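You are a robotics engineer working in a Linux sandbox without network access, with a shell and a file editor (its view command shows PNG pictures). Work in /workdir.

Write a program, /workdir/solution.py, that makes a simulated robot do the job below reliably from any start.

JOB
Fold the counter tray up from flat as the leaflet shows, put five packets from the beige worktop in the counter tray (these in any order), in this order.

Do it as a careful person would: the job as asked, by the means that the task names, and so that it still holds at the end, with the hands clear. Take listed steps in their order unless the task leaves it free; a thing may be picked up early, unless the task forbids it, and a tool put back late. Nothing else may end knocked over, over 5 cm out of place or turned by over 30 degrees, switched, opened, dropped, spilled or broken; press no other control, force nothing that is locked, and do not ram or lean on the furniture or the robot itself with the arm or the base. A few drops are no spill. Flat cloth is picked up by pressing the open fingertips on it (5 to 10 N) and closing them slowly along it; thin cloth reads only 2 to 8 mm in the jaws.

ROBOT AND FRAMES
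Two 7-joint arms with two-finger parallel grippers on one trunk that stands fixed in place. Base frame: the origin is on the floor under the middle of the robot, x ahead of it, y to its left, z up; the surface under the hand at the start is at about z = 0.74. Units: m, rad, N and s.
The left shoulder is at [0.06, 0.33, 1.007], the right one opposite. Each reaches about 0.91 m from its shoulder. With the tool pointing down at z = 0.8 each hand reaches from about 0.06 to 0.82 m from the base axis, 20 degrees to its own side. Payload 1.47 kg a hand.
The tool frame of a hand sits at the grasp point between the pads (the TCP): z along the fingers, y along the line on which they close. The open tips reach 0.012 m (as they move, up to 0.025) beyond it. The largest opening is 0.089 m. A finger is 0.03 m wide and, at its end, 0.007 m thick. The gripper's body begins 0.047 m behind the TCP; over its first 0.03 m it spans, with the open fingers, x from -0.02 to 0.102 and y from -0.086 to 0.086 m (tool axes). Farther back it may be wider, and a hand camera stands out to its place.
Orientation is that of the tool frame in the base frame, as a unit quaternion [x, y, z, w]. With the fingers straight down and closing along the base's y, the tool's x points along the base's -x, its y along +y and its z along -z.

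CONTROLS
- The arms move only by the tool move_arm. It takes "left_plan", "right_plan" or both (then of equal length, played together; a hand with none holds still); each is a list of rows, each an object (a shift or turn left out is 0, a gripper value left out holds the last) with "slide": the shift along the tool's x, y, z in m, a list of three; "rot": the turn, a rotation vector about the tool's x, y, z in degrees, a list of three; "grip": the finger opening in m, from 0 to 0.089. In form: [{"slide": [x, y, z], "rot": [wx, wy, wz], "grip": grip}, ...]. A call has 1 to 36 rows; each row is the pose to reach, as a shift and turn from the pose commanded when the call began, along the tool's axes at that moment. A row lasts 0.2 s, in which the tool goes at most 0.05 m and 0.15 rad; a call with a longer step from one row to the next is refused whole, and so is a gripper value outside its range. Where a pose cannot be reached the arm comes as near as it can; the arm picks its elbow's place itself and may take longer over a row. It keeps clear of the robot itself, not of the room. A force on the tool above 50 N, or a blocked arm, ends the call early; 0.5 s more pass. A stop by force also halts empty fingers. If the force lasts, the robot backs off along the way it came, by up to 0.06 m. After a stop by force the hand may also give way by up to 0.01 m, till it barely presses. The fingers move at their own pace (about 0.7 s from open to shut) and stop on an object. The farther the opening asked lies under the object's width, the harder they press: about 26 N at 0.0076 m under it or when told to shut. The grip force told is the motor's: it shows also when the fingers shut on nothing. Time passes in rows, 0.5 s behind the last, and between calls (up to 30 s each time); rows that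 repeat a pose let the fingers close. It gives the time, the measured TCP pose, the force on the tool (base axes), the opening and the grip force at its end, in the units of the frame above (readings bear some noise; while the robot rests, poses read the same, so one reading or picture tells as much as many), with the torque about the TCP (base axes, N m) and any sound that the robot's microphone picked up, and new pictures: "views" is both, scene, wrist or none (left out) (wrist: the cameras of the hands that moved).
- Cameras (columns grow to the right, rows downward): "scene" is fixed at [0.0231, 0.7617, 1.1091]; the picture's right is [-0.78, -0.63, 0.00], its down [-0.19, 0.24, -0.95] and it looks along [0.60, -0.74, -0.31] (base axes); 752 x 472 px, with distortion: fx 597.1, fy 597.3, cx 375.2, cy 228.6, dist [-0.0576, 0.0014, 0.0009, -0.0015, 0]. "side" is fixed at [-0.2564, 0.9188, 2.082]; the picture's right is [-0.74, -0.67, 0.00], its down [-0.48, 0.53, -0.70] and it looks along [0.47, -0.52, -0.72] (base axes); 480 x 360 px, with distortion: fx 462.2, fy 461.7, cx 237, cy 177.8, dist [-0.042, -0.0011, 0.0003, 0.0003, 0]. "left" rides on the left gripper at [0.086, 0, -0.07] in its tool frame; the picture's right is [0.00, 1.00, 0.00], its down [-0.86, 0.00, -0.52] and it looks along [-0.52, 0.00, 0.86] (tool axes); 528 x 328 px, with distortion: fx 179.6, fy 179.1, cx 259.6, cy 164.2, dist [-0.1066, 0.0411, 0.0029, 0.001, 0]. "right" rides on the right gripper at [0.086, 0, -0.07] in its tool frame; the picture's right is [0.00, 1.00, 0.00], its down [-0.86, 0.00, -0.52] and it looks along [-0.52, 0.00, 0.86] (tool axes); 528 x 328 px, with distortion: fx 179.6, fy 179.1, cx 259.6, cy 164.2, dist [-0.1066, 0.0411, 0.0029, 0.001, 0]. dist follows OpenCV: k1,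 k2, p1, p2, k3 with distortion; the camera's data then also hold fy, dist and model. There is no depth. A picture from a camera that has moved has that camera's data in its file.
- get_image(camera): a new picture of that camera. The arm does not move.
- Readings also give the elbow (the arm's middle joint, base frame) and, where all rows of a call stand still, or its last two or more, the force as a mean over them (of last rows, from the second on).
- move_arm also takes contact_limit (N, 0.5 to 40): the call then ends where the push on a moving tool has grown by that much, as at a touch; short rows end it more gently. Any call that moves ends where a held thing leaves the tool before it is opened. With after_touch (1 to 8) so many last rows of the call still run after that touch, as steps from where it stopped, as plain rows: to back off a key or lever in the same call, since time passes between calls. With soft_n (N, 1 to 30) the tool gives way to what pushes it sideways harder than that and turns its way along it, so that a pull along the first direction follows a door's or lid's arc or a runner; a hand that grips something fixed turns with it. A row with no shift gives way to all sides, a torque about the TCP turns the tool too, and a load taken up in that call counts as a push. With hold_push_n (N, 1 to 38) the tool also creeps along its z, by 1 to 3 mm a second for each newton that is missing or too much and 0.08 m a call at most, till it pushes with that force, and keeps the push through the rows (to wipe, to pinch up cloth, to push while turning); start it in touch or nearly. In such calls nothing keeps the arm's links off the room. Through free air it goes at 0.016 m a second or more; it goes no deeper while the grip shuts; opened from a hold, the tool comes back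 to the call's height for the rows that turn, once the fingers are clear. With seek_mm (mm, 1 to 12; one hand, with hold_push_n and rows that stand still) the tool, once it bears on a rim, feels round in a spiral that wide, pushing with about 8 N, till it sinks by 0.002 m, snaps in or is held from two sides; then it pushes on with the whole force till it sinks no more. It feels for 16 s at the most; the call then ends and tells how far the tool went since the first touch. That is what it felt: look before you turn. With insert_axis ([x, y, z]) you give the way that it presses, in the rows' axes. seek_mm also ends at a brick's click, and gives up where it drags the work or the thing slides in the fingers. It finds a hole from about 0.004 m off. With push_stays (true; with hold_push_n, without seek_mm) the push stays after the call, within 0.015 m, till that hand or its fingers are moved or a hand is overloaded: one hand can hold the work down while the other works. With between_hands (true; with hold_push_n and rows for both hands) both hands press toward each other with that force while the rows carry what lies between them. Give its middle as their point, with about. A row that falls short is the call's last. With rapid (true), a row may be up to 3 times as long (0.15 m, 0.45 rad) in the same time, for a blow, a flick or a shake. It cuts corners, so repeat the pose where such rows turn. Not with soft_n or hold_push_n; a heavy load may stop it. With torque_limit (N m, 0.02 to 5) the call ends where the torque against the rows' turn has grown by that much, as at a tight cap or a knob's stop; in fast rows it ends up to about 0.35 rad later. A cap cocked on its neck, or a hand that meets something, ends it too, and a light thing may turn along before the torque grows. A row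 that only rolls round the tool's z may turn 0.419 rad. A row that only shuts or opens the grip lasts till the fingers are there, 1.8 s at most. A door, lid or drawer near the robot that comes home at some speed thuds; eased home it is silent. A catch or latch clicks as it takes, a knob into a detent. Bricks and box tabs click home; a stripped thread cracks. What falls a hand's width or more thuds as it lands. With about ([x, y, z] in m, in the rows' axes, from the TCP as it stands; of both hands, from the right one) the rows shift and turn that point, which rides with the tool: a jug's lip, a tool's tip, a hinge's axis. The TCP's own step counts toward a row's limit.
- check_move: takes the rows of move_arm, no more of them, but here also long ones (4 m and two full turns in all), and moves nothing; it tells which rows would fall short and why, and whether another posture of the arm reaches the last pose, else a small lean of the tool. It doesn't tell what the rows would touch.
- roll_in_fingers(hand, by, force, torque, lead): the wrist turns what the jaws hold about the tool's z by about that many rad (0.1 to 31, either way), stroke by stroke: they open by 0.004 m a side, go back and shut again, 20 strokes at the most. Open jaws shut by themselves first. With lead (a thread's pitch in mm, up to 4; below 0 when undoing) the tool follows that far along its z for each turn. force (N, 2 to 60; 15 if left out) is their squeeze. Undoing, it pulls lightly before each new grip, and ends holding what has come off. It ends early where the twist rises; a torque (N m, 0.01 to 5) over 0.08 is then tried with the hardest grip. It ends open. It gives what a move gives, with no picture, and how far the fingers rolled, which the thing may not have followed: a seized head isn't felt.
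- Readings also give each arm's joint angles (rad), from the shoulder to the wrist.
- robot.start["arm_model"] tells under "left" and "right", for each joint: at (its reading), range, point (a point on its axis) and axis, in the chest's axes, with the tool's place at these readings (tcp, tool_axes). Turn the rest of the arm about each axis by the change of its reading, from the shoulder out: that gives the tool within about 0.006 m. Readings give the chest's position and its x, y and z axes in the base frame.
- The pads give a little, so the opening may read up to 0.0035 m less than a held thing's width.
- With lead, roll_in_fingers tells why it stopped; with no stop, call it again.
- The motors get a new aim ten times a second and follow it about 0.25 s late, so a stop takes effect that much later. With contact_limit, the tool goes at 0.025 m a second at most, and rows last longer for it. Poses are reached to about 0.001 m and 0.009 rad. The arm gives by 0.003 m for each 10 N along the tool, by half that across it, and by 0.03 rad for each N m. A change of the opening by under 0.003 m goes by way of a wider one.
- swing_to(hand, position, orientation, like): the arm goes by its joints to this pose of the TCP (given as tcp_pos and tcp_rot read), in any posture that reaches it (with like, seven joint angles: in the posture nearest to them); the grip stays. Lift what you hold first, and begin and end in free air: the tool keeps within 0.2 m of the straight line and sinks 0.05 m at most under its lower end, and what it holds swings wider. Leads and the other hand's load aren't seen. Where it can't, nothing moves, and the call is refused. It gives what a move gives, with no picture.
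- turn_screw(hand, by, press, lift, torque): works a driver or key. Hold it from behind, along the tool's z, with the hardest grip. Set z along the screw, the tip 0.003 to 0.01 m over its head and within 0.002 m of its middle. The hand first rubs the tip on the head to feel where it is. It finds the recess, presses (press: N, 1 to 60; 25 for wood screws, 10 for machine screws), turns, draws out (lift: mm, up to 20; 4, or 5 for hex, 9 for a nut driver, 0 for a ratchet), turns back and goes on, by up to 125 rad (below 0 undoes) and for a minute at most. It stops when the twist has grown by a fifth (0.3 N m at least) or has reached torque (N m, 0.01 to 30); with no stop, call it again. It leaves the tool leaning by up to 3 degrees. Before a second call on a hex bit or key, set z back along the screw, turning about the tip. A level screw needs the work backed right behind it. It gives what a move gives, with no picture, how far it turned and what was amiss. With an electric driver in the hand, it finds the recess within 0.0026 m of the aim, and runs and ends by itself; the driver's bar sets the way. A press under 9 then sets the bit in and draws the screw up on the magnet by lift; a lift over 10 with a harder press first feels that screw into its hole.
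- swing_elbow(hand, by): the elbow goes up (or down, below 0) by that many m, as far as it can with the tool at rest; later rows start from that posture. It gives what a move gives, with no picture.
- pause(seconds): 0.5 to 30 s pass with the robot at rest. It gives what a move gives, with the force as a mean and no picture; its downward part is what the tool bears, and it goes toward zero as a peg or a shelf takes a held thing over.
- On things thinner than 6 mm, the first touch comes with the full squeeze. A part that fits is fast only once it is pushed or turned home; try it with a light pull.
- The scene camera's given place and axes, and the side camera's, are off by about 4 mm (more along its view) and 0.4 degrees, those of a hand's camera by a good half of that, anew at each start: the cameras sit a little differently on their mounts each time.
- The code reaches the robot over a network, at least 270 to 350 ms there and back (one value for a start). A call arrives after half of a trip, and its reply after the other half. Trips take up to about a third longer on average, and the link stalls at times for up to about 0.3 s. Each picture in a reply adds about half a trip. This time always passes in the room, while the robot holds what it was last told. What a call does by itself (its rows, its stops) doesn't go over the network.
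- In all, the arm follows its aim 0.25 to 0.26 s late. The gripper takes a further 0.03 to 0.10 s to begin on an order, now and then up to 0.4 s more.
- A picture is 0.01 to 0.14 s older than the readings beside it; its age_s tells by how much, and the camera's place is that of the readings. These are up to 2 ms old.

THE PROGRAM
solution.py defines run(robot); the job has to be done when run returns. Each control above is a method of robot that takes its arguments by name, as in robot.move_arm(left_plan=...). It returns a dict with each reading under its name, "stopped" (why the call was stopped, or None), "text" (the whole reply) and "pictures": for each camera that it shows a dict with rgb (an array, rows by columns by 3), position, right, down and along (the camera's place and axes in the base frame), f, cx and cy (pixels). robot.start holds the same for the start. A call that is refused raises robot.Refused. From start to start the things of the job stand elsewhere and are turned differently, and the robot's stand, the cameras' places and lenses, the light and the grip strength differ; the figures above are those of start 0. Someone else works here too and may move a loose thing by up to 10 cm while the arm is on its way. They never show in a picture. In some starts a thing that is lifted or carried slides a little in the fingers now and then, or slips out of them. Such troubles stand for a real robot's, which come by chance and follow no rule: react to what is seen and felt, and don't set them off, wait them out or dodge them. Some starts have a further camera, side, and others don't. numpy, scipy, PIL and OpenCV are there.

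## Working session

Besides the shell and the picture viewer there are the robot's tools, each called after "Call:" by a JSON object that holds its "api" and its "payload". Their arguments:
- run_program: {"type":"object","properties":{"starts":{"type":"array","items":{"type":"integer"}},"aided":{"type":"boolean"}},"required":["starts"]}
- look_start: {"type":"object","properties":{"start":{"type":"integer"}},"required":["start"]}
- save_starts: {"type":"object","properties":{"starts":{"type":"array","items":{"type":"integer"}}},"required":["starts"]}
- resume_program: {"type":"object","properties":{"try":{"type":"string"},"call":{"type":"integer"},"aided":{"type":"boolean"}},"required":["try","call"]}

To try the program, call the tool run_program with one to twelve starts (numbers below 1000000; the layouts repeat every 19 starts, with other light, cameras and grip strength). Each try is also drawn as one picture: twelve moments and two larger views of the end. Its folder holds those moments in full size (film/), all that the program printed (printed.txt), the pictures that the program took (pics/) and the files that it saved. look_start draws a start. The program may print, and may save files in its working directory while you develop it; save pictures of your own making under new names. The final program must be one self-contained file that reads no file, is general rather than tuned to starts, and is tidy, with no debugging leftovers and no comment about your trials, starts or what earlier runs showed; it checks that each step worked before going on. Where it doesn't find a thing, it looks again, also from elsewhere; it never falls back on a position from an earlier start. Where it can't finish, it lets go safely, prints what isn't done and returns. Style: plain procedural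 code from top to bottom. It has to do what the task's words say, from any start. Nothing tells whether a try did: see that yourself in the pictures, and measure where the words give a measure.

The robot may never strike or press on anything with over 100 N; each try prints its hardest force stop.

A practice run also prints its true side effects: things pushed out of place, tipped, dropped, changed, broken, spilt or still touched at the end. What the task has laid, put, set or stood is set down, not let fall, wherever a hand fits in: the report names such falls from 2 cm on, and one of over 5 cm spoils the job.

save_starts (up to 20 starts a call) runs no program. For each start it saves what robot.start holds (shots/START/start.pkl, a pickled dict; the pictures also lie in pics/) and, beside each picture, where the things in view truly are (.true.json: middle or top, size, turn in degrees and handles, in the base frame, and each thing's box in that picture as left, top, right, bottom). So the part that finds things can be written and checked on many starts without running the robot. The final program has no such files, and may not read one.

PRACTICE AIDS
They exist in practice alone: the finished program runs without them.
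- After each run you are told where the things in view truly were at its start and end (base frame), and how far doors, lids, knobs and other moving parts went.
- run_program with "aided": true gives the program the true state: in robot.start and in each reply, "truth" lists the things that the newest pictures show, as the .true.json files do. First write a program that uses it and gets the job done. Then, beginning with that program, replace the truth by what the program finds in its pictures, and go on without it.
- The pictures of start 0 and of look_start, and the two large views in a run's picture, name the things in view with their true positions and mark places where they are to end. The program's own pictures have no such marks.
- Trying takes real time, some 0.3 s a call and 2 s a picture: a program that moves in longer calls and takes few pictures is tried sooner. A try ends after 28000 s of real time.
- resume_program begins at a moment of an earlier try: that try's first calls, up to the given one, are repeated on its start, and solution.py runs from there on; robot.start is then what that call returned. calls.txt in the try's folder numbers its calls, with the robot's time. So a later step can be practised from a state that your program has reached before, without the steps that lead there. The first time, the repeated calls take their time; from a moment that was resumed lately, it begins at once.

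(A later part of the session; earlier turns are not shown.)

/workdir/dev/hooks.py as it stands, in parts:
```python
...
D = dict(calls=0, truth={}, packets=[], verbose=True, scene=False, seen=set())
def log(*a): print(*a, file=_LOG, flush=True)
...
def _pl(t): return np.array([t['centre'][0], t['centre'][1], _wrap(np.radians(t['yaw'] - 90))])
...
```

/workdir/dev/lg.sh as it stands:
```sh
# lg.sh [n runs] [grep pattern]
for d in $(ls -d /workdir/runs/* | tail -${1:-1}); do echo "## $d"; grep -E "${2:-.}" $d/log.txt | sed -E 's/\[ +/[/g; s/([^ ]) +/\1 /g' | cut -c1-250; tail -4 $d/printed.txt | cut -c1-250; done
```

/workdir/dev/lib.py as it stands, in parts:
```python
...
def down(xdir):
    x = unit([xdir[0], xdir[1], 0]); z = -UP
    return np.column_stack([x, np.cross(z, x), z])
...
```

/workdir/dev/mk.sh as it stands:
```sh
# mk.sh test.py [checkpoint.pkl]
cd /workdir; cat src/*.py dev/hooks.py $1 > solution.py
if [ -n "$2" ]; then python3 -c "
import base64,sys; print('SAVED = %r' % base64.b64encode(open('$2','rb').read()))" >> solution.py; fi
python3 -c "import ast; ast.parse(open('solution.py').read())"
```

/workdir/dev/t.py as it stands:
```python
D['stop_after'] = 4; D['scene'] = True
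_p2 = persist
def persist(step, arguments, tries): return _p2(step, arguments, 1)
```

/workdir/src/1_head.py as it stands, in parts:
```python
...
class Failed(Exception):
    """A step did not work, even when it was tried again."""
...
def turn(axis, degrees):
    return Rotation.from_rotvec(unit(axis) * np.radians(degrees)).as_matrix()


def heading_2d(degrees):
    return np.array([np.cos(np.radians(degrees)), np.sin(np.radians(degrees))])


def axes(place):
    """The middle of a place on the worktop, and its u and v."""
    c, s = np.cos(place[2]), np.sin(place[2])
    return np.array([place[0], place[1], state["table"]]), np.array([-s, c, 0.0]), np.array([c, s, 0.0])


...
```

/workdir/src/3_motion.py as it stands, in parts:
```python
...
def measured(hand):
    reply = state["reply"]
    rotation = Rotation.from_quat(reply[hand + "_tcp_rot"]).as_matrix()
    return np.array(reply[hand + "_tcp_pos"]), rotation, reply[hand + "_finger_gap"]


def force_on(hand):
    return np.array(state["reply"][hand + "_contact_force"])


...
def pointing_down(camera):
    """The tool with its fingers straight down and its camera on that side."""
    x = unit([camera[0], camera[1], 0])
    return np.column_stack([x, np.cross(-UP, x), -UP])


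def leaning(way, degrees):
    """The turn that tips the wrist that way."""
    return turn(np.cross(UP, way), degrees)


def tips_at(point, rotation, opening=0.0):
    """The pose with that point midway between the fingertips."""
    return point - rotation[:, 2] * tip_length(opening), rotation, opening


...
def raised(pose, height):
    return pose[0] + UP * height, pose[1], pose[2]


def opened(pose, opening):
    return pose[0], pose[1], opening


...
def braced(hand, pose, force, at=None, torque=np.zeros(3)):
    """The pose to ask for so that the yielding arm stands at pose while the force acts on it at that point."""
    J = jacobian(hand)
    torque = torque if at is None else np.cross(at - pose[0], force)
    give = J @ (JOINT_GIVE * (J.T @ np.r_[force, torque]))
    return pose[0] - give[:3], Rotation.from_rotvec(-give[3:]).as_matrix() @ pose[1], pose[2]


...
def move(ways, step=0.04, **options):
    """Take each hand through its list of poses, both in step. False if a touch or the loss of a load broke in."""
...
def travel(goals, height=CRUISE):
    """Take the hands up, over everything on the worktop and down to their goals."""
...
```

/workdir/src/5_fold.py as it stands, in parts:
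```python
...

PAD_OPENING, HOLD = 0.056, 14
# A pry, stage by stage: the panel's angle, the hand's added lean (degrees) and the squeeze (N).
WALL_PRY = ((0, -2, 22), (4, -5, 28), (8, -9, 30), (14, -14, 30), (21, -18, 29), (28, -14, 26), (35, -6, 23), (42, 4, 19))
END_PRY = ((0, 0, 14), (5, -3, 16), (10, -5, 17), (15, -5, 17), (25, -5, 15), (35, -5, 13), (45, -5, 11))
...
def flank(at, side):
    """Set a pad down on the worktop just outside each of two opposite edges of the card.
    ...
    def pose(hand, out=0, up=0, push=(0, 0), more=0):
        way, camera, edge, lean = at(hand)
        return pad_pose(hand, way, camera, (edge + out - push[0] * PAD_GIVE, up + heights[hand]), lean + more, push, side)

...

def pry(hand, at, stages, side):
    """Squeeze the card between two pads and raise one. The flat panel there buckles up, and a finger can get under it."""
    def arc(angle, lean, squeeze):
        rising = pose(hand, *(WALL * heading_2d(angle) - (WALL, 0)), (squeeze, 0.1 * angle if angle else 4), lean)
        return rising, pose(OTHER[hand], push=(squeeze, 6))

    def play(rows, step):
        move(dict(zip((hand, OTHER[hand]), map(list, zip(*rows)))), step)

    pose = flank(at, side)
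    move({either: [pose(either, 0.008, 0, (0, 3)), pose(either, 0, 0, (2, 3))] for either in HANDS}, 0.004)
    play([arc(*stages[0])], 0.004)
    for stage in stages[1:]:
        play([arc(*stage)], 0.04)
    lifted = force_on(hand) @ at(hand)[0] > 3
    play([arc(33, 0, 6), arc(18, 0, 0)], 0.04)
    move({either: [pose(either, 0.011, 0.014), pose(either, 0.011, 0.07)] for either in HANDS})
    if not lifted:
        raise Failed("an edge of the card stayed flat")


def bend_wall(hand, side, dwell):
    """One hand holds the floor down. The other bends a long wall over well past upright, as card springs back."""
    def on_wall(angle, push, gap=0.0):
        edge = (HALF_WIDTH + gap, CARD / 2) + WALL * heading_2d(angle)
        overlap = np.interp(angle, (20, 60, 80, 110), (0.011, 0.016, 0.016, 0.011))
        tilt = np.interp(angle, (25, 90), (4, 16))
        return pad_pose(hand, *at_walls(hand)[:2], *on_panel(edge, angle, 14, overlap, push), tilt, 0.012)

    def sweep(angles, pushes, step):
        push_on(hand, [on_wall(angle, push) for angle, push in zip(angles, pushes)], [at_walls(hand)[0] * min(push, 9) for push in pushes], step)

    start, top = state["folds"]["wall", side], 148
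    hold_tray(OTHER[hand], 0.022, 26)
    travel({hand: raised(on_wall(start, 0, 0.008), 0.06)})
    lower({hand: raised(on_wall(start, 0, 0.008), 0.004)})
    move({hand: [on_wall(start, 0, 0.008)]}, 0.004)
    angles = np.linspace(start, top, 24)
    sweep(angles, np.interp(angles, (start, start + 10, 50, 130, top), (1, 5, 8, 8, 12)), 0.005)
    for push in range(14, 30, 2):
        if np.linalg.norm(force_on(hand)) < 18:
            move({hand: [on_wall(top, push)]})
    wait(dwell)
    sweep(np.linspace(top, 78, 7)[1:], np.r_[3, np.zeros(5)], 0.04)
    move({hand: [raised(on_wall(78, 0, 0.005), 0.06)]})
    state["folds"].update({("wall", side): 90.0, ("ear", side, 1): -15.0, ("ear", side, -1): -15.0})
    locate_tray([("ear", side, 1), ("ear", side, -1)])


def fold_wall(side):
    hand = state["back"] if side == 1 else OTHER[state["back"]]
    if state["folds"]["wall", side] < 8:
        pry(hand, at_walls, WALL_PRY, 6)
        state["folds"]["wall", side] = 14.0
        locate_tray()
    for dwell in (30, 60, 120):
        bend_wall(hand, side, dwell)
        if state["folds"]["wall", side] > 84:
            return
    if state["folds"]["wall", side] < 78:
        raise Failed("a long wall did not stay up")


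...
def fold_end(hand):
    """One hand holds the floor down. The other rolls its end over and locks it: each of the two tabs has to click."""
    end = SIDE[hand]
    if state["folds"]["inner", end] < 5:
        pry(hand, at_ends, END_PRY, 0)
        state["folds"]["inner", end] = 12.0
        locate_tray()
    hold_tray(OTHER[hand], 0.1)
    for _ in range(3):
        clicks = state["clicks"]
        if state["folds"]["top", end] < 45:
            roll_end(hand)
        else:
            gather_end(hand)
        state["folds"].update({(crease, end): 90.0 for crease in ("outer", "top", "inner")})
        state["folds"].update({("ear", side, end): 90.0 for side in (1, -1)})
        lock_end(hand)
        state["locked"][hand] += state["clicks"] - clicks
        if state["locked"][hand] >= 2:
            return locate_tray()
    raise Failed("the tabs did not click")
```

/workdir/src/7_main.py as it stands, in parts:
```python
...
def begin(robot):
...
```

Call:
{"api": "resume_program", "payload": {"try": "073_start3", "call": 54, "aided": true}}

```text
start 3: the program ran to its end; ended at 140 s after 38 calls; force stops 0; side effects: none; picture: runs/078_start3/film.png
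truly, at the start (base frame, m): counter tray middle [0.597, 0.04, 0.741], turned -113.0 degrees; packet middle [0.455, 0.416, 0.76], turned -97.0 degrees; counter tray inside top [0.6, 0.039, 0.743], turned -113.0 degrees; packet middle [0.553, 0.356, 0.76], turned -106.0 degrees; packet middle [0.565, -0.295, 0.76], turned -85.0 degrees; packet middle [0.472, -0.268, 0.76], turned -111.0 degrees; packet middle [0.695, 0.38, 0.76], turned -88.0 degrees; counter tray left front ear middle [0.574, 0.25, 0.741], turned to 0.0 degrees (shut 90.0, open 0.0); counter tray left inner wall middle [0.689, 0.261, 0.741], turned to 0.0 degrees (shut 90.0, open 0.0); counter tray left wall top middle [0.677, 0.234, 0.741], turned to 0.0 degrees (shut 90.0, open 0.0); counter tray left outer wall middle [0.666, 0.206, 0.741], turned to 0.0 degrees (shut 90.0, open 0.0); counter tray right front ear middle [0.432, -0.091, 0.741], turned to 0.0 degrees (shut 90.0, open 0.0); counter tray front wall middle [0.501, 0.08, 0.741], turned to 0.0 degrees (shut 90.0, open 0.0); counter tray right outer wall middle [0.527, -0.126, 0.741], turned to 0.0 degrees (shut 90.0, open 0.0); counter tray right wall top middle [0.516, -0.153, 0.741], turned to 0.0 degrees (shut 90.0, open 0.0); counter tray right inner wall middle [0.505, -0.181, 0.741], turned to 0.0 degrees (shut 90.0, open 0.0)
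truly, at the end (base frame, m): counter tray middle [0.544, 0.013, 0.741], turned -113.0 degrees; packet middle [0.566, -0.323, 0.76], turned -86.0 degrees; counter tray inside top [0.548, 0.011, 0.743], turned -113.0 degrees; packet middle [0.443, -0.341, 0.76], turned -111.0 degrees; packet middle [0.455, 0.416, 0.76], turned -97.0 degrees; packet middle [0.695, 0.38, 0.76], turned -88.0 degrees; packet middle [0.553, 0.356, 0.76], turned -106.0 degrees; counter tray back wall middle [0.639, -0.027, 0.743], turned to 2.3 degrees (shut 90.0, open 0.0); counter tray front wall middle [0.449, 0.053, 0.742], turned to 0.6 degrees (shut 90.0, open 0.0); counter tray right back ear middle [0.566, -0.197, 0.743], turned to 0.0 degrees (shut 90.0, open 0.0); counter tray right front ear middle [0.379, -0.117, 0.742], turned to 0.0 degrees (shut 90.0, open 0.0); counter tray left back ear middle [0.71, 0.143, 0.743], turned to -0.0 degrees (shut 90.0, open 0.0); counter tray left front ear middle [0.522, 0.222, 0.742], turned to 0.0 degrees (shut 90.0, open 0.0); counter tray right outer wall middle [0.474, -0.153, 0.741], turned to -0.0 degrees (shut 90.0, open 0.0); counter tray left outer wall middle [0.614, 0.179, 0.742], turned to 0.0 degrees (shut 90.0, open 0.0); leaflet middle [0.898, 0.009, 0.873], turned -93.0 degrees
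truly, parts that move: counter tray left front ear turns from 90 (shut) to 0 (open) degrees: 0 at the start, 0 to 0 on the way, 0 at the end; counter tray left inner wall turns from 90 (shut) to 0 (open) degrees: 0 at the start, 0 to 0 on the way, -0 at the end; counter tray left wall top turns from 90 (shut) to 0 (open) degrees: 0 at the start, 0 to 0 on the way, 0 at the end; counter tray left outer wall turns from 90 (shut) to 0 (open) degrees: 0 at the start, 0 to 0 on the way, 0 at the end; counter tray right front ear turns from 90 (shut) to 0 (open) degrees: 0 at the start, 0 to 0 on the way, 0 at the end; counter tray front wall turns from 90 (shut) to 0 (open) degrees: 0 at the start, 0 to 0.9 on the way, 0.6 at the end; counter tray right outer wall turns from 90 (shut) to 0 (open) degrees: 0 at the start, 0 to 0.1 on the way, -0 at the end; counter tray right wall top turns from 90 (shut) to 0 (open) degrees: 0 at the start, 0 to 0 on the way, 0 at the end
Stopped: an edge of the card stayed flat. Not done: fold the far wall up; fold the near wall up; bring the ends within reach; fold the left ears in; fold the right ears in; roll the left end over and lock it; roll the right end over and lock it; put five packets in the tray.
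```

```bash
cd /workdir; sh dev/lg.sh 1 | grep -v lower: | sed -E 's/ \| L E.*//; s/np.float64//g' | cut -c1-150 | head -70
```

```text
## /workdir/runs/078_start3
  confirmed err [0.7 -1. 0.4] share 0.99 sd [0.5 1.3 0.1]
  felt {'l': (0.4), 'r': (-1.0)}
   66 pry:10 l e[-1.3 -0.6 1.3] f[0 -2 4] g56.8/1 | r e[-0.7 4.4 6. ] f[0 3 6] g57.0/2 W 0 0
   68 play:1 l e[-2.1 -8.8 -3.9] f[1 -13 1] g58.9/8 | r e[-3.3 20.1 13.1] f[-2 18 10] g58.5/11 W -0 0
   70 play:1 l e[-2.4 -14.4 -6.1] f[2 -22 3] g59.5/12 | r e[-5.6 21.1 10.2] f[-1 23 7] g59.3/13 W 2 0
   72 play:1 l e[-2.3 -15.8 -6.6] f[2 -23 1] g59.8/12 | r e[-5.4 22.4 11.6] f[-2 23 6] g59.8/15 W 6 0
   74 play:1 l e[-2.3 -15.8 -6.4] f[2 -23 0] g59.8/12 | r e[-5.3 22.4 11.4] f[-2 22 7] g59.8/14 W 11 0
   76 play:1 l e[-2.3 -15.4 -6.1] f[2 -24 1] g59.8/13 | r e[-5.5 20.9 9.9] f[-1 25 6] g59.1/12 W 16 0
      STOP 77 stopped in row 1 (right hand): the held thing left the tool; the commanded pose is now the measured one
   79 play:1 l e[-0.9 0.7 0.2] f[0 0 0] g55.5/0 | r e[0.5 1.8 2. ] f[0 1 0] g55.4/0 W 2 1
   81 play:1 l e[-0.2 1.4 0.2] f[0 1 1] g55.5/0 | r e[0.8 0.9 1.5] f[0 1 0] g55.4/0 W 2 1
   83 play:1 l e[-0.6 0.9 0. ] f[0 0 0] g55.5/0 | r e[0.4 0.2 1.2] f[1 0 0] g55.4/0 W 2 1
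   85 play:1 l e[-0.6 1.4 2.3] f[0 1 2] g55.5/0 | r e[2.1 2. 3.1] f[0 0 1] g55.4/0 W 2 1
   87 pry:16 l e[-0.2 0.7 0.8] f[0 1 1] g55.5/0 | r e[-2.7 0.9 -1.8] f[0 0 0] g55.4/0 W 2 1
FAILED 87 an edge of the card stayed flat [('fold_wall', 821), ('pry', 787)] W 2 1
   now W 2 1
   90 let_go:13 l e[-0.7 -0.9 1.1] f[0 0 0] g55.5/0 W 2 1
   92 let_go:13 r e[0.1 0.4 -0.2] f[-1 0 -1] g55.4/0 W 2 1
Stopped: an edge of the card stayed flat. Not done: fold the far wall up; fold the near wall up; bring the ends within reach; fold the left ears in; f
```

```bash
cd /workdir; python3 - <<'EOF'
import re
s = open('src/5_fold.py').read()
a = s.index('    pose = flank(at, side)\n    move({either'); b = s.index('def bend_wall')
s = s[:a] + '''    pose = flank(at, side)
    move({either: [pose(either, 0.008, 0, (0, 3)), pose(either, 0, 0, (2, 3))] for either in HANDS}, 0.004)
    for count in (5, len(stages)):
        play([arc(*stages[0])], 0.004)
        play([arc(*stage) for stage in stages[1:count]] + [arc(*stages[count - 1])] * 3, 0.04)
        lifted = force_on(hand) @ at(hand)[0] > 3
        play([arc(stages[count - 1][0] * 0.75, stages[count - 1][1] * 0.6, 10), arc(stages[count - 1][0] * 0.4, 0, 0), arc(0, 0, 0)], 0.04)
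    move({either: [pose(either, 0.011, 0.004), pose(either, 0.011, 0.07)] for either in HANDS})
    if not lifted:
        raise Failed("an edge of the card stayed flat")


''' + s[b:]
s = re.sub(r'WALL_PRY = .*', 'WALL_PRY = ((0, -2, 20), (4, -5, 24), (8, -9, 26), (14, -14, 28), (22, -20, 30), (28, -16, 30), (35, -6, 27), (42, 4, 22))', s)
open('src/5_fold.py', 'w').write(s)
EOF
sh dev/mk.sh dev/t.py runs/073_start3/cp_54.pkl
```

```text
(no output)
```

Call:
{"api": "resume_program", "payload": {"try": "073_start3", "call": 54, "aided": true}}

```text
start 3: the program ran to its end; ended at 139 s after 32 calls; force stops 0; side effects: none; picture: runs/079_start3/film.png
truly, at the start (base frame, m): counter tray middle [0.597, 0.04, 0.741], turned -113.0 degrees; packet middle [0.455, 0.416, 0.76], turned -97.0 degrees; counter tray inside top [0.6, 0.039, 0.743], turned -113.0 degrees; packet middle [0.553, 0.356, 0.76], turned -106.0 degrees; packet middle [0.565, -0.295, 0.76], turned -85.0 degrees; packet middle [0.472, -0.268, 0.76], turned -111.0 degrees; packet middle [0.695, 0.38, 0.76], turned -88.0 degrees; counter tray left front ear middle [0.574, 0.25, 0.741], turned to 0.0 degrees (shut 90.0, open 0.0); counter tray left inner wall middle [0.689, 0.261, 0.741], turned to 0.0 degrees (shut 90.0, open 0.0); counter tray left wall top middle [0.677, 0.234, 0.741], turned to 0.0 degrees (shut 90.0, open 0.0); counter tray left outer wall middle [0.666, 0.206, 0.741], turned to 0.0 degrees (shut 90.0, open 0.0); counter tray right front ear middle [0.432, -0.091, 0.741], turned to 0.0 degrees (shut 90.0, open 0.0); counter tray front wall middle [0.501, 0.08, 0.741], turned to 0.0 degrees (shut 90.0, open 0.0); counter tray right outer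 wall middle [0.527, -0.126, 0.741], turned to 0.0 degrees (shut 90.0, open 0.0); counter tray right wall top middle [0.516, -0.153, 0.741], turned to 0.0 degrees (shut 90.0, open 0.0); counter tray right inner wall middle [0.505, -0.181, 0.741], turned to 0.0 degrees (shut 90.0, open 0.0)
truly, at the end (base frame, m): counter tray middle [0.55, 0.018, 0.741], turned -110.0 degrees; packet middle [0.566, -0.323, 0.76], turned -86.0 degrees; counter tray inside top [0.554, 0.016, 0.743], turned -110.0 degrees; packet middle [0.443, -0.341, 0.76], turned -111.0 degrees; packet middle [0.455, 0.416, 0.76], turned -97.0 degrees; packet middle [0.695, 0.38, 0.76], turned -88.0 degrees; packet middle [0.553, 0.356, 0.76], turned -106.0 degrees; counter tray back wall middle [0.647, -0.018, 0.743], turned to 3.5 degrees (shut 90.0, open 0.0); counter tray front wall middle [0.453, 0.053, 0.742], turned to 1.0 degrees (shut 90.0, open 0.0); counter tray right back ear middle [0.582, -0.19, 0.744], turned to 0.8 degrees (shut 90.0, open 0.0); counter tray left front ear middle [0.518, 0.226, 0.742], turned to 0.1 degrees (shut 90.0, open 0.0); counter tray right front ear middle [0.391, -0.12, 0.742], turned to -0.0 degrees (shut 90.0, open 0.0); counter tray left back ear middle [0.709, 0.156, 0.743], turned to 0.3 degrees (shut 90.0, open 0.0); counter tray right outer wall middle [0.488, -0.151, 0.742], turned to 0.2 degrees (shut 90.0, open 0.0); counter tray left outer wall middle [0.612, 0.187, 0.742], turned to 0.2 degrees (shut 90.0, open 0.0); counter tray right wall top middle [0.478, -0.179, 0.742], turned to 0.0 degrees (shut 90.0, open 0.0)
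truly, parts that move: counter tray left front ear turns from 90 (shut) to 0 (open) degrees: 0 at the start, 0 to 0.1 on the way, 0.1 at the end; counter tray left inner wall turns from 90 (shut) to 0 (open) degrees: 0 at the start, 0 to 0 on the way, -0 at the end; counter tray left wall top turns from 90 (shut) to 0 (open) degrees: 0 at the start, 0 to 0 on the way, 0 at the end; counter tray left outer wall turns from 90 (shut) to 0 (open) degrees: 0 at the start, 0 to 0.2 on the way, 0.2 at the end; counter tray right front ear turns from 90 (shut) to 0 (open) degrees: 0 at the start, 0 to 0 on the way, -0 at the end; counter tray front wall turns from 90 (shut) to 0 (open) degrees: 0 at the start, -0.1 to 1 on the way, 1 at the end; counter tray right outer wall turns from 90 (shut) to 0 (open) degrees: 0 at the start, 0 to 0.3 on the way, 0.2 at the end; counter tray right wall top turns from 90 (shut) to 0 (open) degrees: 0 at the start, 0 to 0 on the way, 0 at the end
Stopped: an edge of the card stayed flat. Not done: fold the far wall up; fold the near wall up; bring the ends within reach; fold the left ears in; fold the right ears in; roll the left end over and lock it; roll the right end over and lock it; put five packets in the tray.
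```

```bash
cd /workdir; sh dev/lg.sh 1 | grep -v lower: | sed -E 's/ \| L E.*//; s/np.float64//g' | cut -c1-150 | head -70
```

```text
## /workdir/runs/079_start3
  confirmed err [0.7 -0.4 0.4] share 1.00 sd [0.5 1.3 0.1]
  felt {'l': (2.0), 'r': (0.5)}
   66 pry:10 l e[1.5 0.3 0.1] f[0 0 2] g56.4/1 | r e[-0.5 2.9 4.3] f[2 3 3] g56.7/2 W 0 0
   68 play:1 l e[1.5 -8.1 -5.1] f[2 -14 1] g58.7/7 | r e[-3.6 17.5 11.2] f[-1 17 7] g58.1/12 W -0 0
   70 play:1 l e[1.3 -15.6 -8.5] f[3 -27 1] g60.5/14 | r e[-6.6 23.9 10. ] f[-1 27 7] g59.2/14 W 18 0
      STOP 71 stopped in row 4 (right hand): the held thing left the tool; the commanded pose is now the measured one
   73 play:1 l e[0.9 0.2 1.1] f[3 0 5] g55.7/0 | r e[3.1 1.3 5.7] f[0 0 5] g56.5/1 W 1 -0
   75 play:1 l e[-0.4 -9.2 -3.3] f[1 -11 0] g58.1/6 | r e[0.5 11.2 14.1] f[-3 7 12] g57.9/6 W 1 0
   77 play:1 l e[-0.3 -0.8 0.1] f[0 -1 0] g56.1/0 | r e[0.8 -0.5 0.7] f[0 -1 0] g55.4/0 W 3 1
   79 play:1 l e[0.6 -0.2 1. ] f[1 0 3] g56.1/0 | r e[2.1 1.7 5.4] f[0 1 6] g56.7/2 W 0 1
   81 pry:16 l e[2. -3.1 -0.6] f[0 0 0] g56.1/0 | r e[2. -1.4 -2.5] f[1 -1 1] g55.8/0 W 4 1
FAILED 81 an edge of the card stayed flat [('fold_wall', 821), ('pry', 787)] W 4 1
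   now W 4 1
   84 let_go:13 l e[-1. 1.2 0.3] f[0 1 0] g56.1/0 W 4 1
   86 let_go:13 r e[0. -1.2 2.9] f[0 0 0] g55.8/0 W 4 1
Stopped: an edge of the card stayed flat. Not done: fold the far wall up; fold the near wall up; bring the ends within reach; fold the left ears in; f
```

```bash
cd /workdir; python3 - <<'EOF'
import re
s = open('src/5_fold.py').read()
a = s.index('def pry('); b = s.index('def bend_wall')
s = s[:a] + '''def pry(hand, at, side, strength):
    """Bend the flat panel at the hand's edge up, so that a finger can get under it.

    The card is squeezed between two pads. One stays on the worktop. The other lifts the edge while its hand rolls round
    the inner fingertip, which keeps the crease down. A short first pass leaves the edge high enough for a sure second one.
    """
    def play(stages, step):
        move({hand: [pose(hand, *(WALL * heading_2d(angle) - (WALL, 0)), (strength * squeeze, 0.1 * angle if angle else 4), lean)
                     for angle, lean, squeeze in stages],
              OTHER[hand]: [pose(OTHER[hand], push=(strength * squeeze, 6)) for _, _, squeeze in stages]}, step)

    for stages in (PRY[:5], PRY):
        pose = flank(at, side)
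        move({either: [pose(either, 0.008, 0, (0, 3)), pose(either, 0, 0, (2, 3))] for either in HANDS}, 0.004)
        play(stages[:1], 0.004)
        play(stages[1:] + stages[-1:] * 3, 0.04)
        lifted = force_on(hand) @ at(hand)[0] > 3
        angle, lean, _ = stages[-1]
        play([(0.75 * angle, 0.6 * lean, 8), (0.5 * angle, 0.3 * lean, 0)], 0.04)
        move({either: [pose(either, 0.011, 0.014), pose(either, 0.011, 0.07)] for either in HANDS})
    if not lifted:
        raise Failed("an edge of the card stayed flat")


''' + s[b:]
s = re.sub(r'WALL_PRY = (.*)\nEND_PRY = .*', r'PRY = \1', s)
s = s.replace('pry(hand, at_walls, WALL_PRY, 6)', 'pry(hand, at_walls, 6, 1)').replace('pry(hand, at_ends, END_PRY, 0)', 'pry(hand, at_ends, 0, 0.6)')
open('src/5_fold.py', 'w').write(s)
EOF
cat > dev/t.py <<'EOF'
D['stop_after'] = 9; D['scene'] = True
_p2 = persist
def persist(step, arguments, tries): return _p2(step, arguments, 1)
EOF
sh dev/mk.sh dev/t.py runs/073_start3/cp_54.pkl
```

```text
(no output)
```

Call:
{"api": "resume_program", "payload": {"try": "073_start3", "call": 54, "aided": true}}

```text
start 3: the program ran to its end; ended at 674 s after 335 calls; force stops 0; side effects: none; picture: runs/080_start3/film.png
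truly, at the start (base frame, m): counter tray middle [0.597, 0.04, 0.741], turned -113.0 degrees; packet middle [0.455, 0.416, 0.76], turned -97.0 degrees; counter tray inside top [0.6, 0.039, 0.743], turned -113.0 degrees; packet middle [0.553, 0.356, 0.76], turned -106.0 degrees; packet middle [0.565, -0.295, 0.76], turned -85.0 degrees; packet middle [0.472, -0.268, 0.76], turned -111.0 degrees; packet middle [0.695, 0.38, 0.76], turned -88.0 degrees; counter tray left front ear middle [0.574, 0.25, 0.741], turned to 0.0 degrees (shut 90.0, open 0.0); counter tray left inner wall middle [0.689, 0.261, 0.741], turned to 0.0 degrees (shut 90.0, open 0.0); counter tray left wall top middle [0.677, 0.234, 0.741], turned to 0.0 degrees (shut 90.0, open 0.0); counter tray left outer wall middle [0.666, 0.206, 0.741], turned to 0.0 degrees (shut 90.0, open 0.0); counter tray right front ear middle [0.432, -0.091, 0.741], turned to 0.0 degrees (shut 90.0, open 0.0); counter tray front wall middle [0.501, 0.08, 0.741], turned to 0.0 degrees (shut 90.0, open 0.0); counter tray right outer wall middle [0.527, -0.126, 0.741], turned to 0.0 degrees (shut 90.0, open 0.0); counter tray right wall top middle [0.516, -0.153, 0.741], turned to 0.0 degrees (shut 90.0, open 0.0); counter tray right inner wall middle [0.505, -0.181, 0.741], turned to 0.0 degrees (shut 90.0, open 0.0)
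truly, at the end (base frame, m): counter tray middle [0.528, 0.042, 0.742], turned -111.0 degrees; packet middle [0.566, -0.323, 0.76], turned -86.0 degrees; counter tray inside top [0.531, 0.04, 0.743], turned -111.0 degrees; packet middle [0.443, -0.341, 0.76], turned -111.0 degrees; packet middle [0.455, 0.416, 0.76], turned -97.0 degrees; packet middle [0.695, 0.38, 0.76], turned -88.0 degrees; packet middle [0.553, 0.356, 0.76], turned -106.0 degrees; counter tray left inner wall middle [0.614, 0.265, 0.742], turned to 0.2 degrees (shut 90.0, open 0.0); counter tray right inner wall middle [0.442, -0.182, 0.742], turned to 0.0 degrees (shut 90.0, open 0.0); counter tray left wall top middle [0.603, 0.238, 0.742], turned to -0.0 degrees (shut 90.0, open 0.0); counter tray right wall top middle [0.452, -0.154, 0.741], turned to 0.0 degrees (shut 90.0, open 0.0); counter tray left back ear middle [0.625, 0.164, 0.772], turned to 91.4 degrees (shut 90.0, open 0.0); counter tray left outer wall middle [0.592, 0.21, 0.742], turned to 0.0 degrees (shut 90.0, open 0.0); counter tray left front ear middle [0.541, 0.199, 0.769], turned to 86.3 degrees (shut 90.0, open 0.0); counter tray right outer wall middle [0.463, -0.126, 0.742], turned to -0.0 degrees (shut 90.0, open 0.0); counter tray right back ear middle [0.518, -0.114, 0.772], turned to 91.6 degrees (shut 90.0, open 0.0)
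truly, parts that move: counter tray left front ear turns from 90 (shut) to 0 (open) degrees: 0 at the start, -37.8 to 147.2 on the way, 86.3 at the end; counter tray left inner wall turns from 90 (shut) to 0 (open) degrees: 0 at the start, 0 to 6.9 on the way, 0.2 at the end; counter tray left wall top turns from 90 (shut) to 0 (open) degrees: 0 at the start, -0.1 to 7.4 on the way, -0 at the end; counter tray left outer wall turns from 90 (shut) to 0 (open) degrees: 0 at the start, 0 to 3.8 on the way, 0 at the end; counter tray right front ear turns from 90 (shut) to 0 (open) degrees: 0 at the start, -37.8 to 151.6 on the way, 88.6 at the end; counter tray front wall turns from 90 (shut) to 0 (open) degrees: 0 at the start, 0 to 148.9 on the way, 85.5 at the end; counter tray right outer wall turns from 90 (shut) to 0 (open) degrees: 0 at the start, 0 to 0.7 on the way, -0 at the end; counter tray right wall top turns from 90 (shut) to 0 (open) degrees: 0 at the start, -0.1 to 0.1 on the way, 0 at the end
Stopped: an edge of the card stayed flat. Not done: roll the left end over and lock it; roll the right end over and lock it; put five packets in the tray.
```

```bash
cd /workdir; sh dev/lg.sh 1 'play|STOP|FAIL|==|push_on|located|heard|REACH' | sed -E 's/ \| L E 0 0 F.*//; s/np.float64//g; s/ e\[[^]]*\]//g; s/share.*\|\|//' | cut -c1-150 | head -90
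```

```text
## /workdir/runs/080_start3
   67 play:1 l f[1 -14 1] g58.4/7 | r f[-1 18 6] g58.6/11 W -0 0
   69 play:1 l f[2 -26 2] g61.1/13 | r f[-1 28 5] g59.3/13 W 18 0
      STOP 70 stopped in row 2 (right hand): the held thing left the tool; the commanded pose is now the measured one
   72 play:1 l f[-2 -1 7] g56.6/1 | r f[0 0 0] g55.9/0 W 6 0
   87 play:1 l f[1 -13 -1] g58.6/6 | r f[-2 15 12] g57.9/11 W 5 0
      STOP 88 stopped in row 7 (right hand): the held thing left the tool; the commanded pose is now the measured one
   90 play:1 l f[0 -10 1] g57.3/4 | r f[-1 9 2] g57.4/5 W 65 1
   92 play:1 l f[0 -3 8] g57.7/4 | r f[1 0 0] g56.2/0 W 31 1
  located 97 [535 19 -22] err [1.2 -1. -0. ]  W 31 1
   117 push_on:6 l f[-2 -5 13] g0.0/22 | r f[1 7 11] g57.6/5 W 137 1 | L E -4 0 F 0 -0 -0 | R E -4 0 F 0 0 0
   128 push_on:6 l f[0 0 13] g0.0/22 | r f[1 0 -1] g56.2/0 W 86 1 | L E -11 0 F 0 -0 -0 | R E -11 0 F 0 0 0
  located 133 [523 24 -26] err [0.8 -0. -0. ]  W 86 1 | L E -11 0 F 0 -0 -0 | R E -11 0 F 0 0 0
== fold_wall(1,) W 86 1 | L E -11 0 F 0 -0 -0 | R E -11 0 F 0 0 0 call 133 t=231
   144 play:1 l f[1 -15 -1] g58.5/8 | r f[-1 17 7] g59.8/9 W 86 0 | L E -11 0 F 0 -0 -0 | R E -11 0 F 0 0 0
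   146 play:1 l f[2 -25 5] g58.9/13 | r f[-1 27 6] g61.8/15 W 89 27 | L E -11 0 F 0 -0 -0 | R E -11 0 F 0 0 0
   148 play:1 l f[0 0 0] g56.0/0 | r f[-2 2 4] g56.8/1 W 87 10 | L E -11 0 F 0 -0 -0 | R E -11 0 F 0 0 0
   163 play:1 l f[1 -13 2] g58.3/6 | r f[-1 18 10] g59.4/10 W 86 11 | L E -11 0 F 0 -0 -0 | R E -11 0 F 0 0 0
   165 play:1 l f[2 -8 2] g58.0/4 | r f[-2 15 12] g59.0/8 W 86 59 | L E -11 0 F 0 -0 -0 | R E -11 0 F 0 0 0 tilt 1
   167 play:1 l f[0 -1 0] g56.4/0 | r f[1 0 4] g57.2/1 W 86 30 | L E -11 0 F 0 -0 -0 | R E -11 0 F 0 0 0
  located 172 [519 25 -27] err [0.7 -0.4 0.4]  W 86 29 | L E -11 0 F 0 -0 -0 | R E -11 0 F 0 0 0
   189 push_on:6 l f[0 -6 11] g58.0/4 | r f[0 7 17] g0.0/22 W 86 138 | L E -11 -6 F 0 -0 -0 | R E -11 -6 F 0 0 0
   208 push_on:6 l f[0 -1 0] g56.6/0 | r f[-1 -1 14] g0.0/22 W 86 84 | L E -10 -0 F 0 -0 -0 | R E -10 -0 F 0 0 0
  located 213 [526 19 -30] err [0.6 -0.7 -0.1]  W 86 84 | L E -10 -0 F 0 -0 -0 | R E -10 -0 F 0 0 0
   229 push_on:6 l f[-1 -9 13] g58.3/6 | r f[1 7 15] g0.0/22 W 86 144 | L E -10 -21 F 0 -0 -0 | R E -10 -21 F 0 0 0
   249 push_on:6 l f[1 0 0] g56.3/0 | r f[0 -1 14] g0.0/21 W 86 89 | L E -10 -19 F 0 -0 -0 | R E -10 -19 F 0 -0 0
  located 254 [525 19 -30] err [0.6 -0.2 -0.4]  W 86 89 | L E -10 -19 F 0 -0 -0 | R E -10 -19 F 0 -0 0
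== fold_wall(-1,) W 86 89 | L E -10 -19 F 0 -0 -0 | R E -10 -19 F 0 -0 0 call 254 t=472
  located 257 [525 19 -30] err [0.7 0. -0.3]  W 86 89 | L E -10 -19 F 0 -0 -0 | R E -10 -19 F 0 -0 0
  located 281 [526 20 -22] err [0.3 -0.7 -0.5]  W 86 89 | L E -10 -19 F 0 0 -0 | R E -10 -19 F 0 0 0
  located 284 [526 20 -22] err [0.4 -0.6 -0.5]  W 86 89 | L E -10 -19 F 0 0 -0 | R E -10 -19 F 0 0 0
== make_room W 86 89 | L E -10 -19 F 0 0 -0 | R E -10 -19 F 0 0 0 call 284 t=507
  located 313 [524 20 -21] err [0.3 -1.1 -0. ]  W 81 85 | L E 92 86 F 0 0 -0 | R E -10 -19 F 0 0 0
== fold_ears('left',) W 81 85 | L E 92 86 F 0 0 -0 | R E -10 -19 F 0 0 0 call 313 t=562
  located 343 [522 20 -21] err [1. -0.6 -0.2]  W 80 86 | L E 92 86 F 0 0 -0 | R E 92 89 F 0 0 0
== fold_ears('right',) W 80 86 | L E 92 86 F 0 0 -0 | R E 92 89 F 0 0 0 call 343 t=617
   356 play:1 l f[14 0 3] g57.5/9 | r f[-12 0 3] g57.8/6 W 80 86 | L E 92 86 F -0 0 -0 | R E 92 89 F 0 0 0
      STOP 357 stopped in row 4 (left hand): the held thing left the tool; the commanded pose is now the measured one
   359 play:1 l f[2 1 2] g55.5/0 | r f[0 0 -1] g56.0/0 W 80 86 | L E 92 91 F -0 0 0 | R E 92 89 F 1 0 0
   361 play:1 l f[0 0 0] g55.5/0 | r f[1 2 3] g56.7/0 W 80 86 | L E 92 86 F -0 0 0 | R E 92 89 F 0 0 0
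   377 play:1 l f[12 0 7] g58.0/8 | r f[-8 -1 4] g58.2/5 W 80 86 | L E 92 86 F -0 0 0 | R E 92 89 F -0 -0 0
      STOP 378 stopped in row 6 (left hand): the held thing left the tool; the commanded pose is now the measured one
   380 play:1 l f[0 0 0] g55.7/0 | r f[0 0 1] g56.3/0 W 80 86 | L E 91 86 F 0 -0 0 | R E 92 89 F 0 -0 -0
   382 play:1 l f[0 0 1] g55.7/0 | r f[2 0 3] g57.2/0 W 80 86 | L E 91 86 F 0 -0 0 | R E 92 89 F -0 0 0
FAILED 384 an edge of the card stayed flat [('fold_end', 917), ('pry', 789)] W 80 86 | L E 91 86 F 0 -0 0 | R E 92 89 F -0 0 0
Stopped: an edge of the card stayed flat. Not done: roll the left end over and lock it; roll the right end over and lock it; put five packets in the t
```

```bash
cd /workdir; sed -n '/located 97 /,/located 133 /p' runs/080_start3/log.txt | sed -E 's/\[ +/[/g; s/([^ ]) +/\1 /g; s/ F [-0 ]*\| R E.*//; s/share.*//' | cut -c1-150; echo; grep -E "bend_wall|hold_tray" runs/064_start2/log.txt | head -14 | sed -E 's/\[ +/[/g; s/([^ ]) +/\1 /g'
```

```text
  located 97 [535 19 -22] err [1.2 -1. -0. ] 
  confirmed err [0.5 -1.7 0.1] 
   101 lower:2 l e[0.7 1.1 -0. ] f[-1 0 0] g0.0/23 W 31 1 | L E 0 0
   103 hold_tray:9 l e[0.1 3.2 3.2] f[0 2 6] g0.0/21 W 31 1 | L E 0 0
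   105 hold_tray:12 l e[-0.2 4.7 6.6] f[-1 2 10] g0.0/23 W 31 1 | L E 0 0
   107 hold_tray:12 l e[-0.7 5.8 8.2] f[-2 5 13] g0.0/22 W 31 1 | L E 0 0
  confirmed err [-0. -1.2 0.1] 
   112 lower:2 l e f[-1 2 13] g0.0/22 | r e[0.2 -1.6 -1.2] f[0 0 0] g56.2/0 W 31 1 | L E 0 0
   114 bend_wall:15 l e f[-2 3 13] g0.0/22 | r e[0.1 -1.1 -1. ] f[0 0 0] g56.2/0 W 31 1 | L E 0 0
   117 push_on:6 l e[-0.9 1.3 6. ] f[-2 -5 13] g0.0/22 | r e[2.5 7.3 10.6] f[1 7 11] g57.6/5 W 137 1 | L E -4 0
   119 bend_wall:20 l e f[0 -5 13] g0.0/22 | r e[3. 7.6 10.7] f[2 7 13] g57.6/4 W 138 1 | L E -7 0
   121 bend_wall:20 l e f[-1 -5 14] g0.0/22 | r e[3.5 8.1 11.7] f[0 8 12] g57.6/5 W 140 1 | L E -10 0
   123 bend_wall:20 l e f[0 -4 14] g0.0/22 | r e[4. 8.8 13. ] f[2 9 13] g57.6/5 W 141 1 | L E -14 0
   125 bend_wall:20 l e f[-1 -5 14] g0.0/22 | r e[4.7 9.7 14.2] f[2 9 17] g58.0/5 W 142 1 | L E -16 0
   128 push_on:6 l e[-0.2 4.7 8.3] f[0 0 13] g0.0/22 | r e[-1. -2. -1.8] f[1 0 -1] g56.2/0 W 86 1 | L E -11 0
   130 bend_wall:23 l e f[0 -2 15] g0.0/22 | r e[-0.6 -2. -0.6] f[1 0 1] g56.2/0 W 86 1 | L E -11 0
  located 133 [523 24 -26] err [0.8 -0. -0. ] 

   79 hold_tray:9 r e[1.7 2.7 8.9] f[4 2 12] g0.1/22 
   80 hold_tray:10 r e[1.8 2.9 8.6] f[-4 -5 27] g0.1/22 
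   85 bend_wall:15 l e[1.9 -0. 0.5] f[0 0 0] g55.4/0 | r e f[-1 -5 24] g0.1/23 
   87 bend_wall:17 l e[-1. 10.4 14.2] f[-3 7 14] g57.3/5 | r e f[-1 -8 26] g0.1/22 
   88 bend_wall:20 l e[-1.2 10.1 13.1] f[-3 9 13] g57.3/5 | r e f[0 -8 26] g0.1/22 
   89 bend_wall:20 l e[-1.2 10.8 13.5] f[-3 9 14] g57.6/6 | r e f[0 -7 27] g0.1/22 
   90 bend_wall:20 l e[-1.4 11.7 14.3] f[-4 9 14] g57.6/6 | r e f[0 -7 26] g0.1/22 
   91 bend_wall:20 l e[-1.7 12.6 14.8] f[-4 12 15] g57.6/6 | r e f[0 -7 26] g0.1/22 
   93 bend_wall:22 l e[1.9 -1. 1.6] f[-1 0 0] g55.6/0 | r e f[0 -8 26] g0.1/22 
   100 hold_tray:9 l e[-1.4 9.8 14. ] f[-3 7 16] g0.2/23 
   101 hold_tray:10 l e[-1.5 9.8 13.9] f[2 2 27] g0.2/22 
   106 bend_wall:15 l e f[2 1 26] g0.2/22 | r e[-0.7 1.2 -0.3] f[0 0 0] g55.6/0 
   108 bend_wall:17 l e f[0 6 25] g0.2/22 | r e[1.2 -0. 4.7] f[2 -7 12] g57.2/4 
   109 bend_wall:20 l e f[1 6 24] g0.2/23 | r e[2.6 0.2 5. ] f[3 -6 12] g57.2/4 
```

```bash
cd /workdir; python3 - <<'EOF'
import re
s = open('src/5_fold.py').read()
s = re.sub(r'\nPRY = .*', '''
WALL_PRY = ((0, -2, 20), (4, -5, 24), (8, -9, 26), (14, -14, 28), (22, -20, 29), (28, -16, 26), (35, -6, 21), (42, 4, 17))
END_PRY = ((0, 0, 14), (5, -2, 16), (10, -4, 17), (15, -4, 17), (25, -4, 15), (35, -4, 13), (45, -4, 11))''', s)
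s = s.replace('def pry(hand, at, side, strength):', 'def pry(hand, at, side, stages):')
a = s.index('def pry('); b = s.index('def bend_wall')
s = s[:a] + '''def pry(hand, at, side, stages):
    """Squeeze the card between two pads and raise one, so that the flat panel there bends up. False if the pad lost it."""
    def play(part, step):
        move({hand: [pose(hand, *(WALL * heading_2d(angle) - (WALL, 0)), (squeeze, 0.1 * angle if angle else 4), lean) for angle, lean, squeeze in part],
              OTHER[hand]: [pose(OTHER[hand], push=(squeeze, 6)) for _, _, squeeze in part]}, step)

    pose = flank(at, side)
    move({either: [pose(either, 0.008, 0, (0, 3)), pose(either, 0, 0, (2, 3))] for either in HANDS}, 0.004)
    play(stages[:1], 0.004)
    play(stages[1:] + stages[-1:] * 3, 0.04)
    lifted = force_on(hand) @ at(hand)[0] > 3
    angle, lean, _ = stages[-1]
    play([(0.75 * angle, 0.6 * lean, 6), (0.5 * angle, 0.3 * lean, 0)], 0.04)
    move({either: [pose(either, 0.011, 0.014), pose(either, 0.011, 0.07)] for either in HANDS})
    return lifted


''' + s[b:]
s = s.replace('''        pry(hand, at_walls, 6, 1)
        state["folds"]["wall", side] = 14.0
''', '''        pry(hand, at_walls, 6, WALL_PRY[:5])
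        if not pry(hand, at_walls, 6, WALL_PRY):
            raise Failed("a long wall stayed flat")
        state["folds"]["wall", side] = 22.0
''')
s = s.replace('''        pry(hand, at_ends, 0, 0.6)
''', '''        if not pry(hand, at_ends, 0, END_PRY):
            raise Failed("an end flap stayed flat")
''')
s = s.replace('PAD_OPENING, HOLD = 0.056, 14', 'PAD_OPENING, HOLD = 0.056, 18').replace('(1, 5, 8, 8, 12)), 0.005)', '(1, 5, 8, 8, 12)), 0.007)')
s = s.replace('if state["folds"]["wall", side] > 84:', 'if state["folds"]["wall", side] > 88:')
open('src/5_fold.py', 'w').write(s)
EOF
sh dev/mk.sh dev/t.py runs/073_start3/cp_54.pkl
cat > dev/short.sh <<'EOF'
sh /workdir/dev/lg.sh ${1:-1} "$2" | sed -E 's/np.float64//g; s/ e\[[^]]*\]//g; s/share.*\|\|//; s/-0 /0 /g; s/ \| L E 0 0 F 0 0 -?0 \| R E 0 0 F 0 0 -?0//; s/stopped in //; s/; the commanded.*//' | cut -c1-170
EOF
```

```text
(no output)
```

Call:
{"api": "resume_program", "payload": {"try": "073_start3", "call": 54, "aided": true}}

```text
start 3: the program ran to its end; ended at 187 s after 70 calls; force stops 1, the hardest at 50 N; side effects: none; picture: runs/081_start3/film.png
truly, at the start (base frame, m): counter tray middle [0.597, 0.04, 0.741], turned -113.0 degrees; packet middle [0.455, 0.416, 0.76], turned -97.0 degrees; counter tray inside top [0.6, 0.039, 0.743], turned -113.0 degrees; packet middle [0.553, 0.356, 0.76], turned -106.0 degrees; packet middle [0.565, -0.295, 0.76], turned -85.0 degrees; packet middle [0.472, -0.268, 0.76], turned -111.0 degrees; packet middle [0.695, 0.38, 0.76], turned -88.0 degrees; counter tray left front ear middle [0.574, 0.25, 0.741], turned to 0.0 degrees (shut 90.0, open 0.0); counter tray left inner wall middle [0.689, 0.261, 0.741], turned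 to 0.0 degrees (shut 90.0, open 0.0); counter tray left wall top middle [0.677, 0.234, 0.741], turned to 0.0 degrees (shut 90.0, open 0.0); counter tray left outer wall middle [0.666, 0.206, 0.741], turned to 0.0 degrees (shut 90.0, open 0.0); counter tray right front ear middle [0.432, -0.091, 0.741], turned to 0.0 degrees (shut 90.0, open 0.0); counter tray front wall middle [0.501, 0.08, 0.741], turned to 0.0 degrees (shut 90.0, open 0.0); counter tray right outer wall middle [0.527, -0.126, 0.741], turned to 0.0 degrees (shut 90.0, open 0.0); counter tray right wall top middle [0.516, -0.153, 0.741], turned to 0.0 degrees (shut 90.0, open 0.0); counter tray right inner wall middle [0.505, -0.181, 0.741], turned to 0.0 degrees (shut 90.0, open 0.0)
truly, at the end (base frame, m): counter tray middle [0.524, 0.025, 0.741], turned -113.0 degrees; packet middle [0.566, -0.323, 0.76], turned -86.0 degrees; counter tray inside top [0.528, 0.023, 0.743], turned -113.0 degrees; packet middle [0.443, -0.341, 0.76], turned -111.0 degrees; packet middle [0.455, 0.416, 0.76], turned -97.0 degrees; packet middle [0.695, 0.38, 0.76], turned -88.0 degrees; packet middle [0.553, 0.356, 0.76], turned -106.0 degrees; counter tray back wall middle [0.619, -0.016, 0.744], turned to 6.1 degrees (shut 90.0, open 0.0); counter tray front wall middle [0.429, 0.065, 0.742], turned to 1.1 degrees (shut 90.0, open 0.0); counter tray left outer wall middle [0.595, 0.19, 0.742], turned to 0.3 degrees (shut 90.0, open 0.0); counter tray right back ear middle [0.545, -0.185, 0.744], turned to -0.1 degrees (shut 90.0, open 0.0); counter tray left wall top middle [0.607, 0.218, 0.742], turned to 0.0 degrees (shut 90.0, open 0.0); counter tray left back ear middle [0.69, 0.154, 0.744], turned to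 -0.1 degrees (shut 90.0, open 0.0); counter tray left front ear middle [0.503, 0.234, 0.742], turned to 0.3 degrees (shut 90.0, open 0.0); counter tray right outer wall middle [0.453, -0.141, 0.742], turned to 0.1 degrees (shut 90.0, open 0.0); counter tray left inner wall middle [0.619, 0.245, 0.742], turned to -0.0 degrees (shut 90.0, open 0.0)
truly, parts that move: counter tray left front ear turns from 90 (shut) to 0 (open) degrees: 0 at the start, 0 to 0.3 on the way, 0.3 at the end; counter tray left inner wall turns from 90 (shut) to 0 (open) degrees: 0 at the start, 0 to 0 on the way, -0 at the end; counter tray left wall top turns from 90 (shut) to 0 (open) degrees: 0 at the start, 0 to 0 on the way, 0 at the end; counter tray left outer wall turns from 90 (shut) to 0 (open) degrees: 0 at the start, 0 to 0.3 on the way, 0.3 at the end; counter tray right front ear turns from 90 (shut) to 0 (open) degrees: 0 at the start, 0 to 0 on the way, 0 at the end; counter tray front wall turns from 90 (shut) to 0 (open) degrees: 0 at the start, 0 to 6.2 on the way, 1.1 at the end; counter tray right outer wall turns from 90 (shut) to 0 (open) degrees: 0 at the start, 0 to 0.1 on the way, 0.1 at the end; counter tray right wall top turns from 90 (shut) to 0 (open) degrees: 0 at the start, 0 to 0 on the way, 0 at the end
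Stopped: stopped in row 9 (left hand): the force on the tool passed its limit at 50 N (the readings are from after the stop); the commanded pose is now the measured one. Not done: fold the far wall up; fold the near wall up; bring the ends within reach; fold the left ears in; fold the right ears in; roll the left end over and lock it; roll the right end over and lock it; put five packets in the tray.
```

```bash
cd /workdir; sh dev/short.sh 1 'play|STOP|FAIL|==|push_on|located|heard|REACH' | head -70
```

```text
## /workdir/runs/081_start3
   69 play:1 l f[1 -14 3] g58.8/7 | r f[-1 19 9] g58.5/11 W 0 0
   71 play:1 l f[2 -23 3] g60.5/12 | r f[-1 26 5] g59.0/14 W 18 0
      STOP 72 row 2 (right hand): the held thing left the tool
   74 play:1 l f[0 -1 4] g56.3/0 | r f[-1 0 1] g55.8/0 W 5 0
   88 play:1 l f[1 -13 0] g58.6/7 | r f[-3 16 9] g57.3/8 W 5 0
      STOP 89 row 7 (right hand): the held thing left the tool
   91 play:1 l f[2 -20 6] g58.4/11 | r f[-2 20 4] g59.5/11 W 15 6 tilt 7
      STOP 92 row 2 (left hand): the held thing left the tool
   94 play:1 l f[1 -1 7] g56.2/1 | r f[1 0 0] g56.0/0 W 7 1
  located 99 [532 20 -22] err [1. -0.4 0.4]  W 7 1
      STOP 118 row 9 (left hand): the force on the tool passed its limit at 50 N (the readings are from after the stop)
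   119 push_on:6 l f[0 0 2] g0.0/23 | r f[0 0 1] g56.0/0 W 6 1
FAILED 119 row 9 (left hand): the force on the tool passed its limit at 50 N (the readings are from after the stop)
Stopped: row 9 (left hand): the force on the tool passed its limit at 50 N (the readings are from after the stop)
```

```bash
cd /workdir; sed -i 's/(22, -20, 29), (28, -16, 26), (35, -6, 21), (42, 4, 17))/(22, -20, 30), (28, -16, 30), (35, -6, 27), (42, 4, 22))/' src/5_fold.py
cat > dev/t.py <<'EOF'
def truth_now():
    state['robot'].get_image(camera='scene')
    state['tray'] = _pl(D['truth']['counter tray'])
def trial(force, along, tilt, yaw, voff, table=False):
    holder = 'left'
    c, u, v = axes(state['tray']); end = u * SIDE[holder]
    R = leaning(end, tilt) @ pointing_down(turn(UP, yaw) @ end)
    point = c + end * along + v * voff + UP * (CARD * (not table) + 0.015 * abs(R[2, 0]) + 0.007 * abs(R[2, 1]))
    pose = tips_at(point, R); res = 'A'
    try:
        travel({holder: raised(pose, 0.012)}, 0.03)
        move({holder: [raised(pose, 0.002), pose, braced(holder, pose, UP * force * 0.6, point)]}, 0.005)
        for _ in range(2): move({holder: [braced(holder, state["aim"][holder], UP * (force - force_on(holder)[2]), point)]})
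        base = state['aim'][holder]; res = 'W'
        move({holder: [braced(holder, base, (u * np.sin(a) + v * np.sin(1.5 * a)) * force * 0.33, point) for a in np.linspace(0, 4 * np.pi, 35)]})
        res = '.'
    except Failed as e:
        res += ''.join(re.findall(r'row (\d+)', str(e)))
    for _ in range(3):
        try: move({holder: [measured(holder)] * 2 + [raised(measured(holder), 0.02)]}); break
        except Failed: res += 'r'
    return res
def run(robot):
    begin(robot); D['verbose'] = False; truth_now()
    travel({'left': opened(state['aim']['left'], 0)})
    variants = [(30, .02, 26, 0, 0), (30, .02, 26, 25, 0), (30, .06, 26, 0, 0.035), (30, .1, 0, 0, 0), (30, .02, 26, 0, 0.04), (14, .02, 26, 0, 0), (30, .02, 26, 0, -0.17, True)]
    out = {a: [] for a in variants}
    for rep in range(6):
        for a in variants:
            state['aim']['left'] = opened(state['aim']['left'], 0); out[a].append(trial(*a)); state['aim']['left'] = opened(state['aim']['left'], 0)
            if a in variants[::3]: truth_now()
        log('RES at', np.round(state['tray'] * (1000, 1000, 57.3)))
    for a in variants: log('RES', a, *out[a])
EOF
sh dev/mk.sh dev/t.py runs/073_start3/cp_54.pkl
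```

```text
(no output)
```

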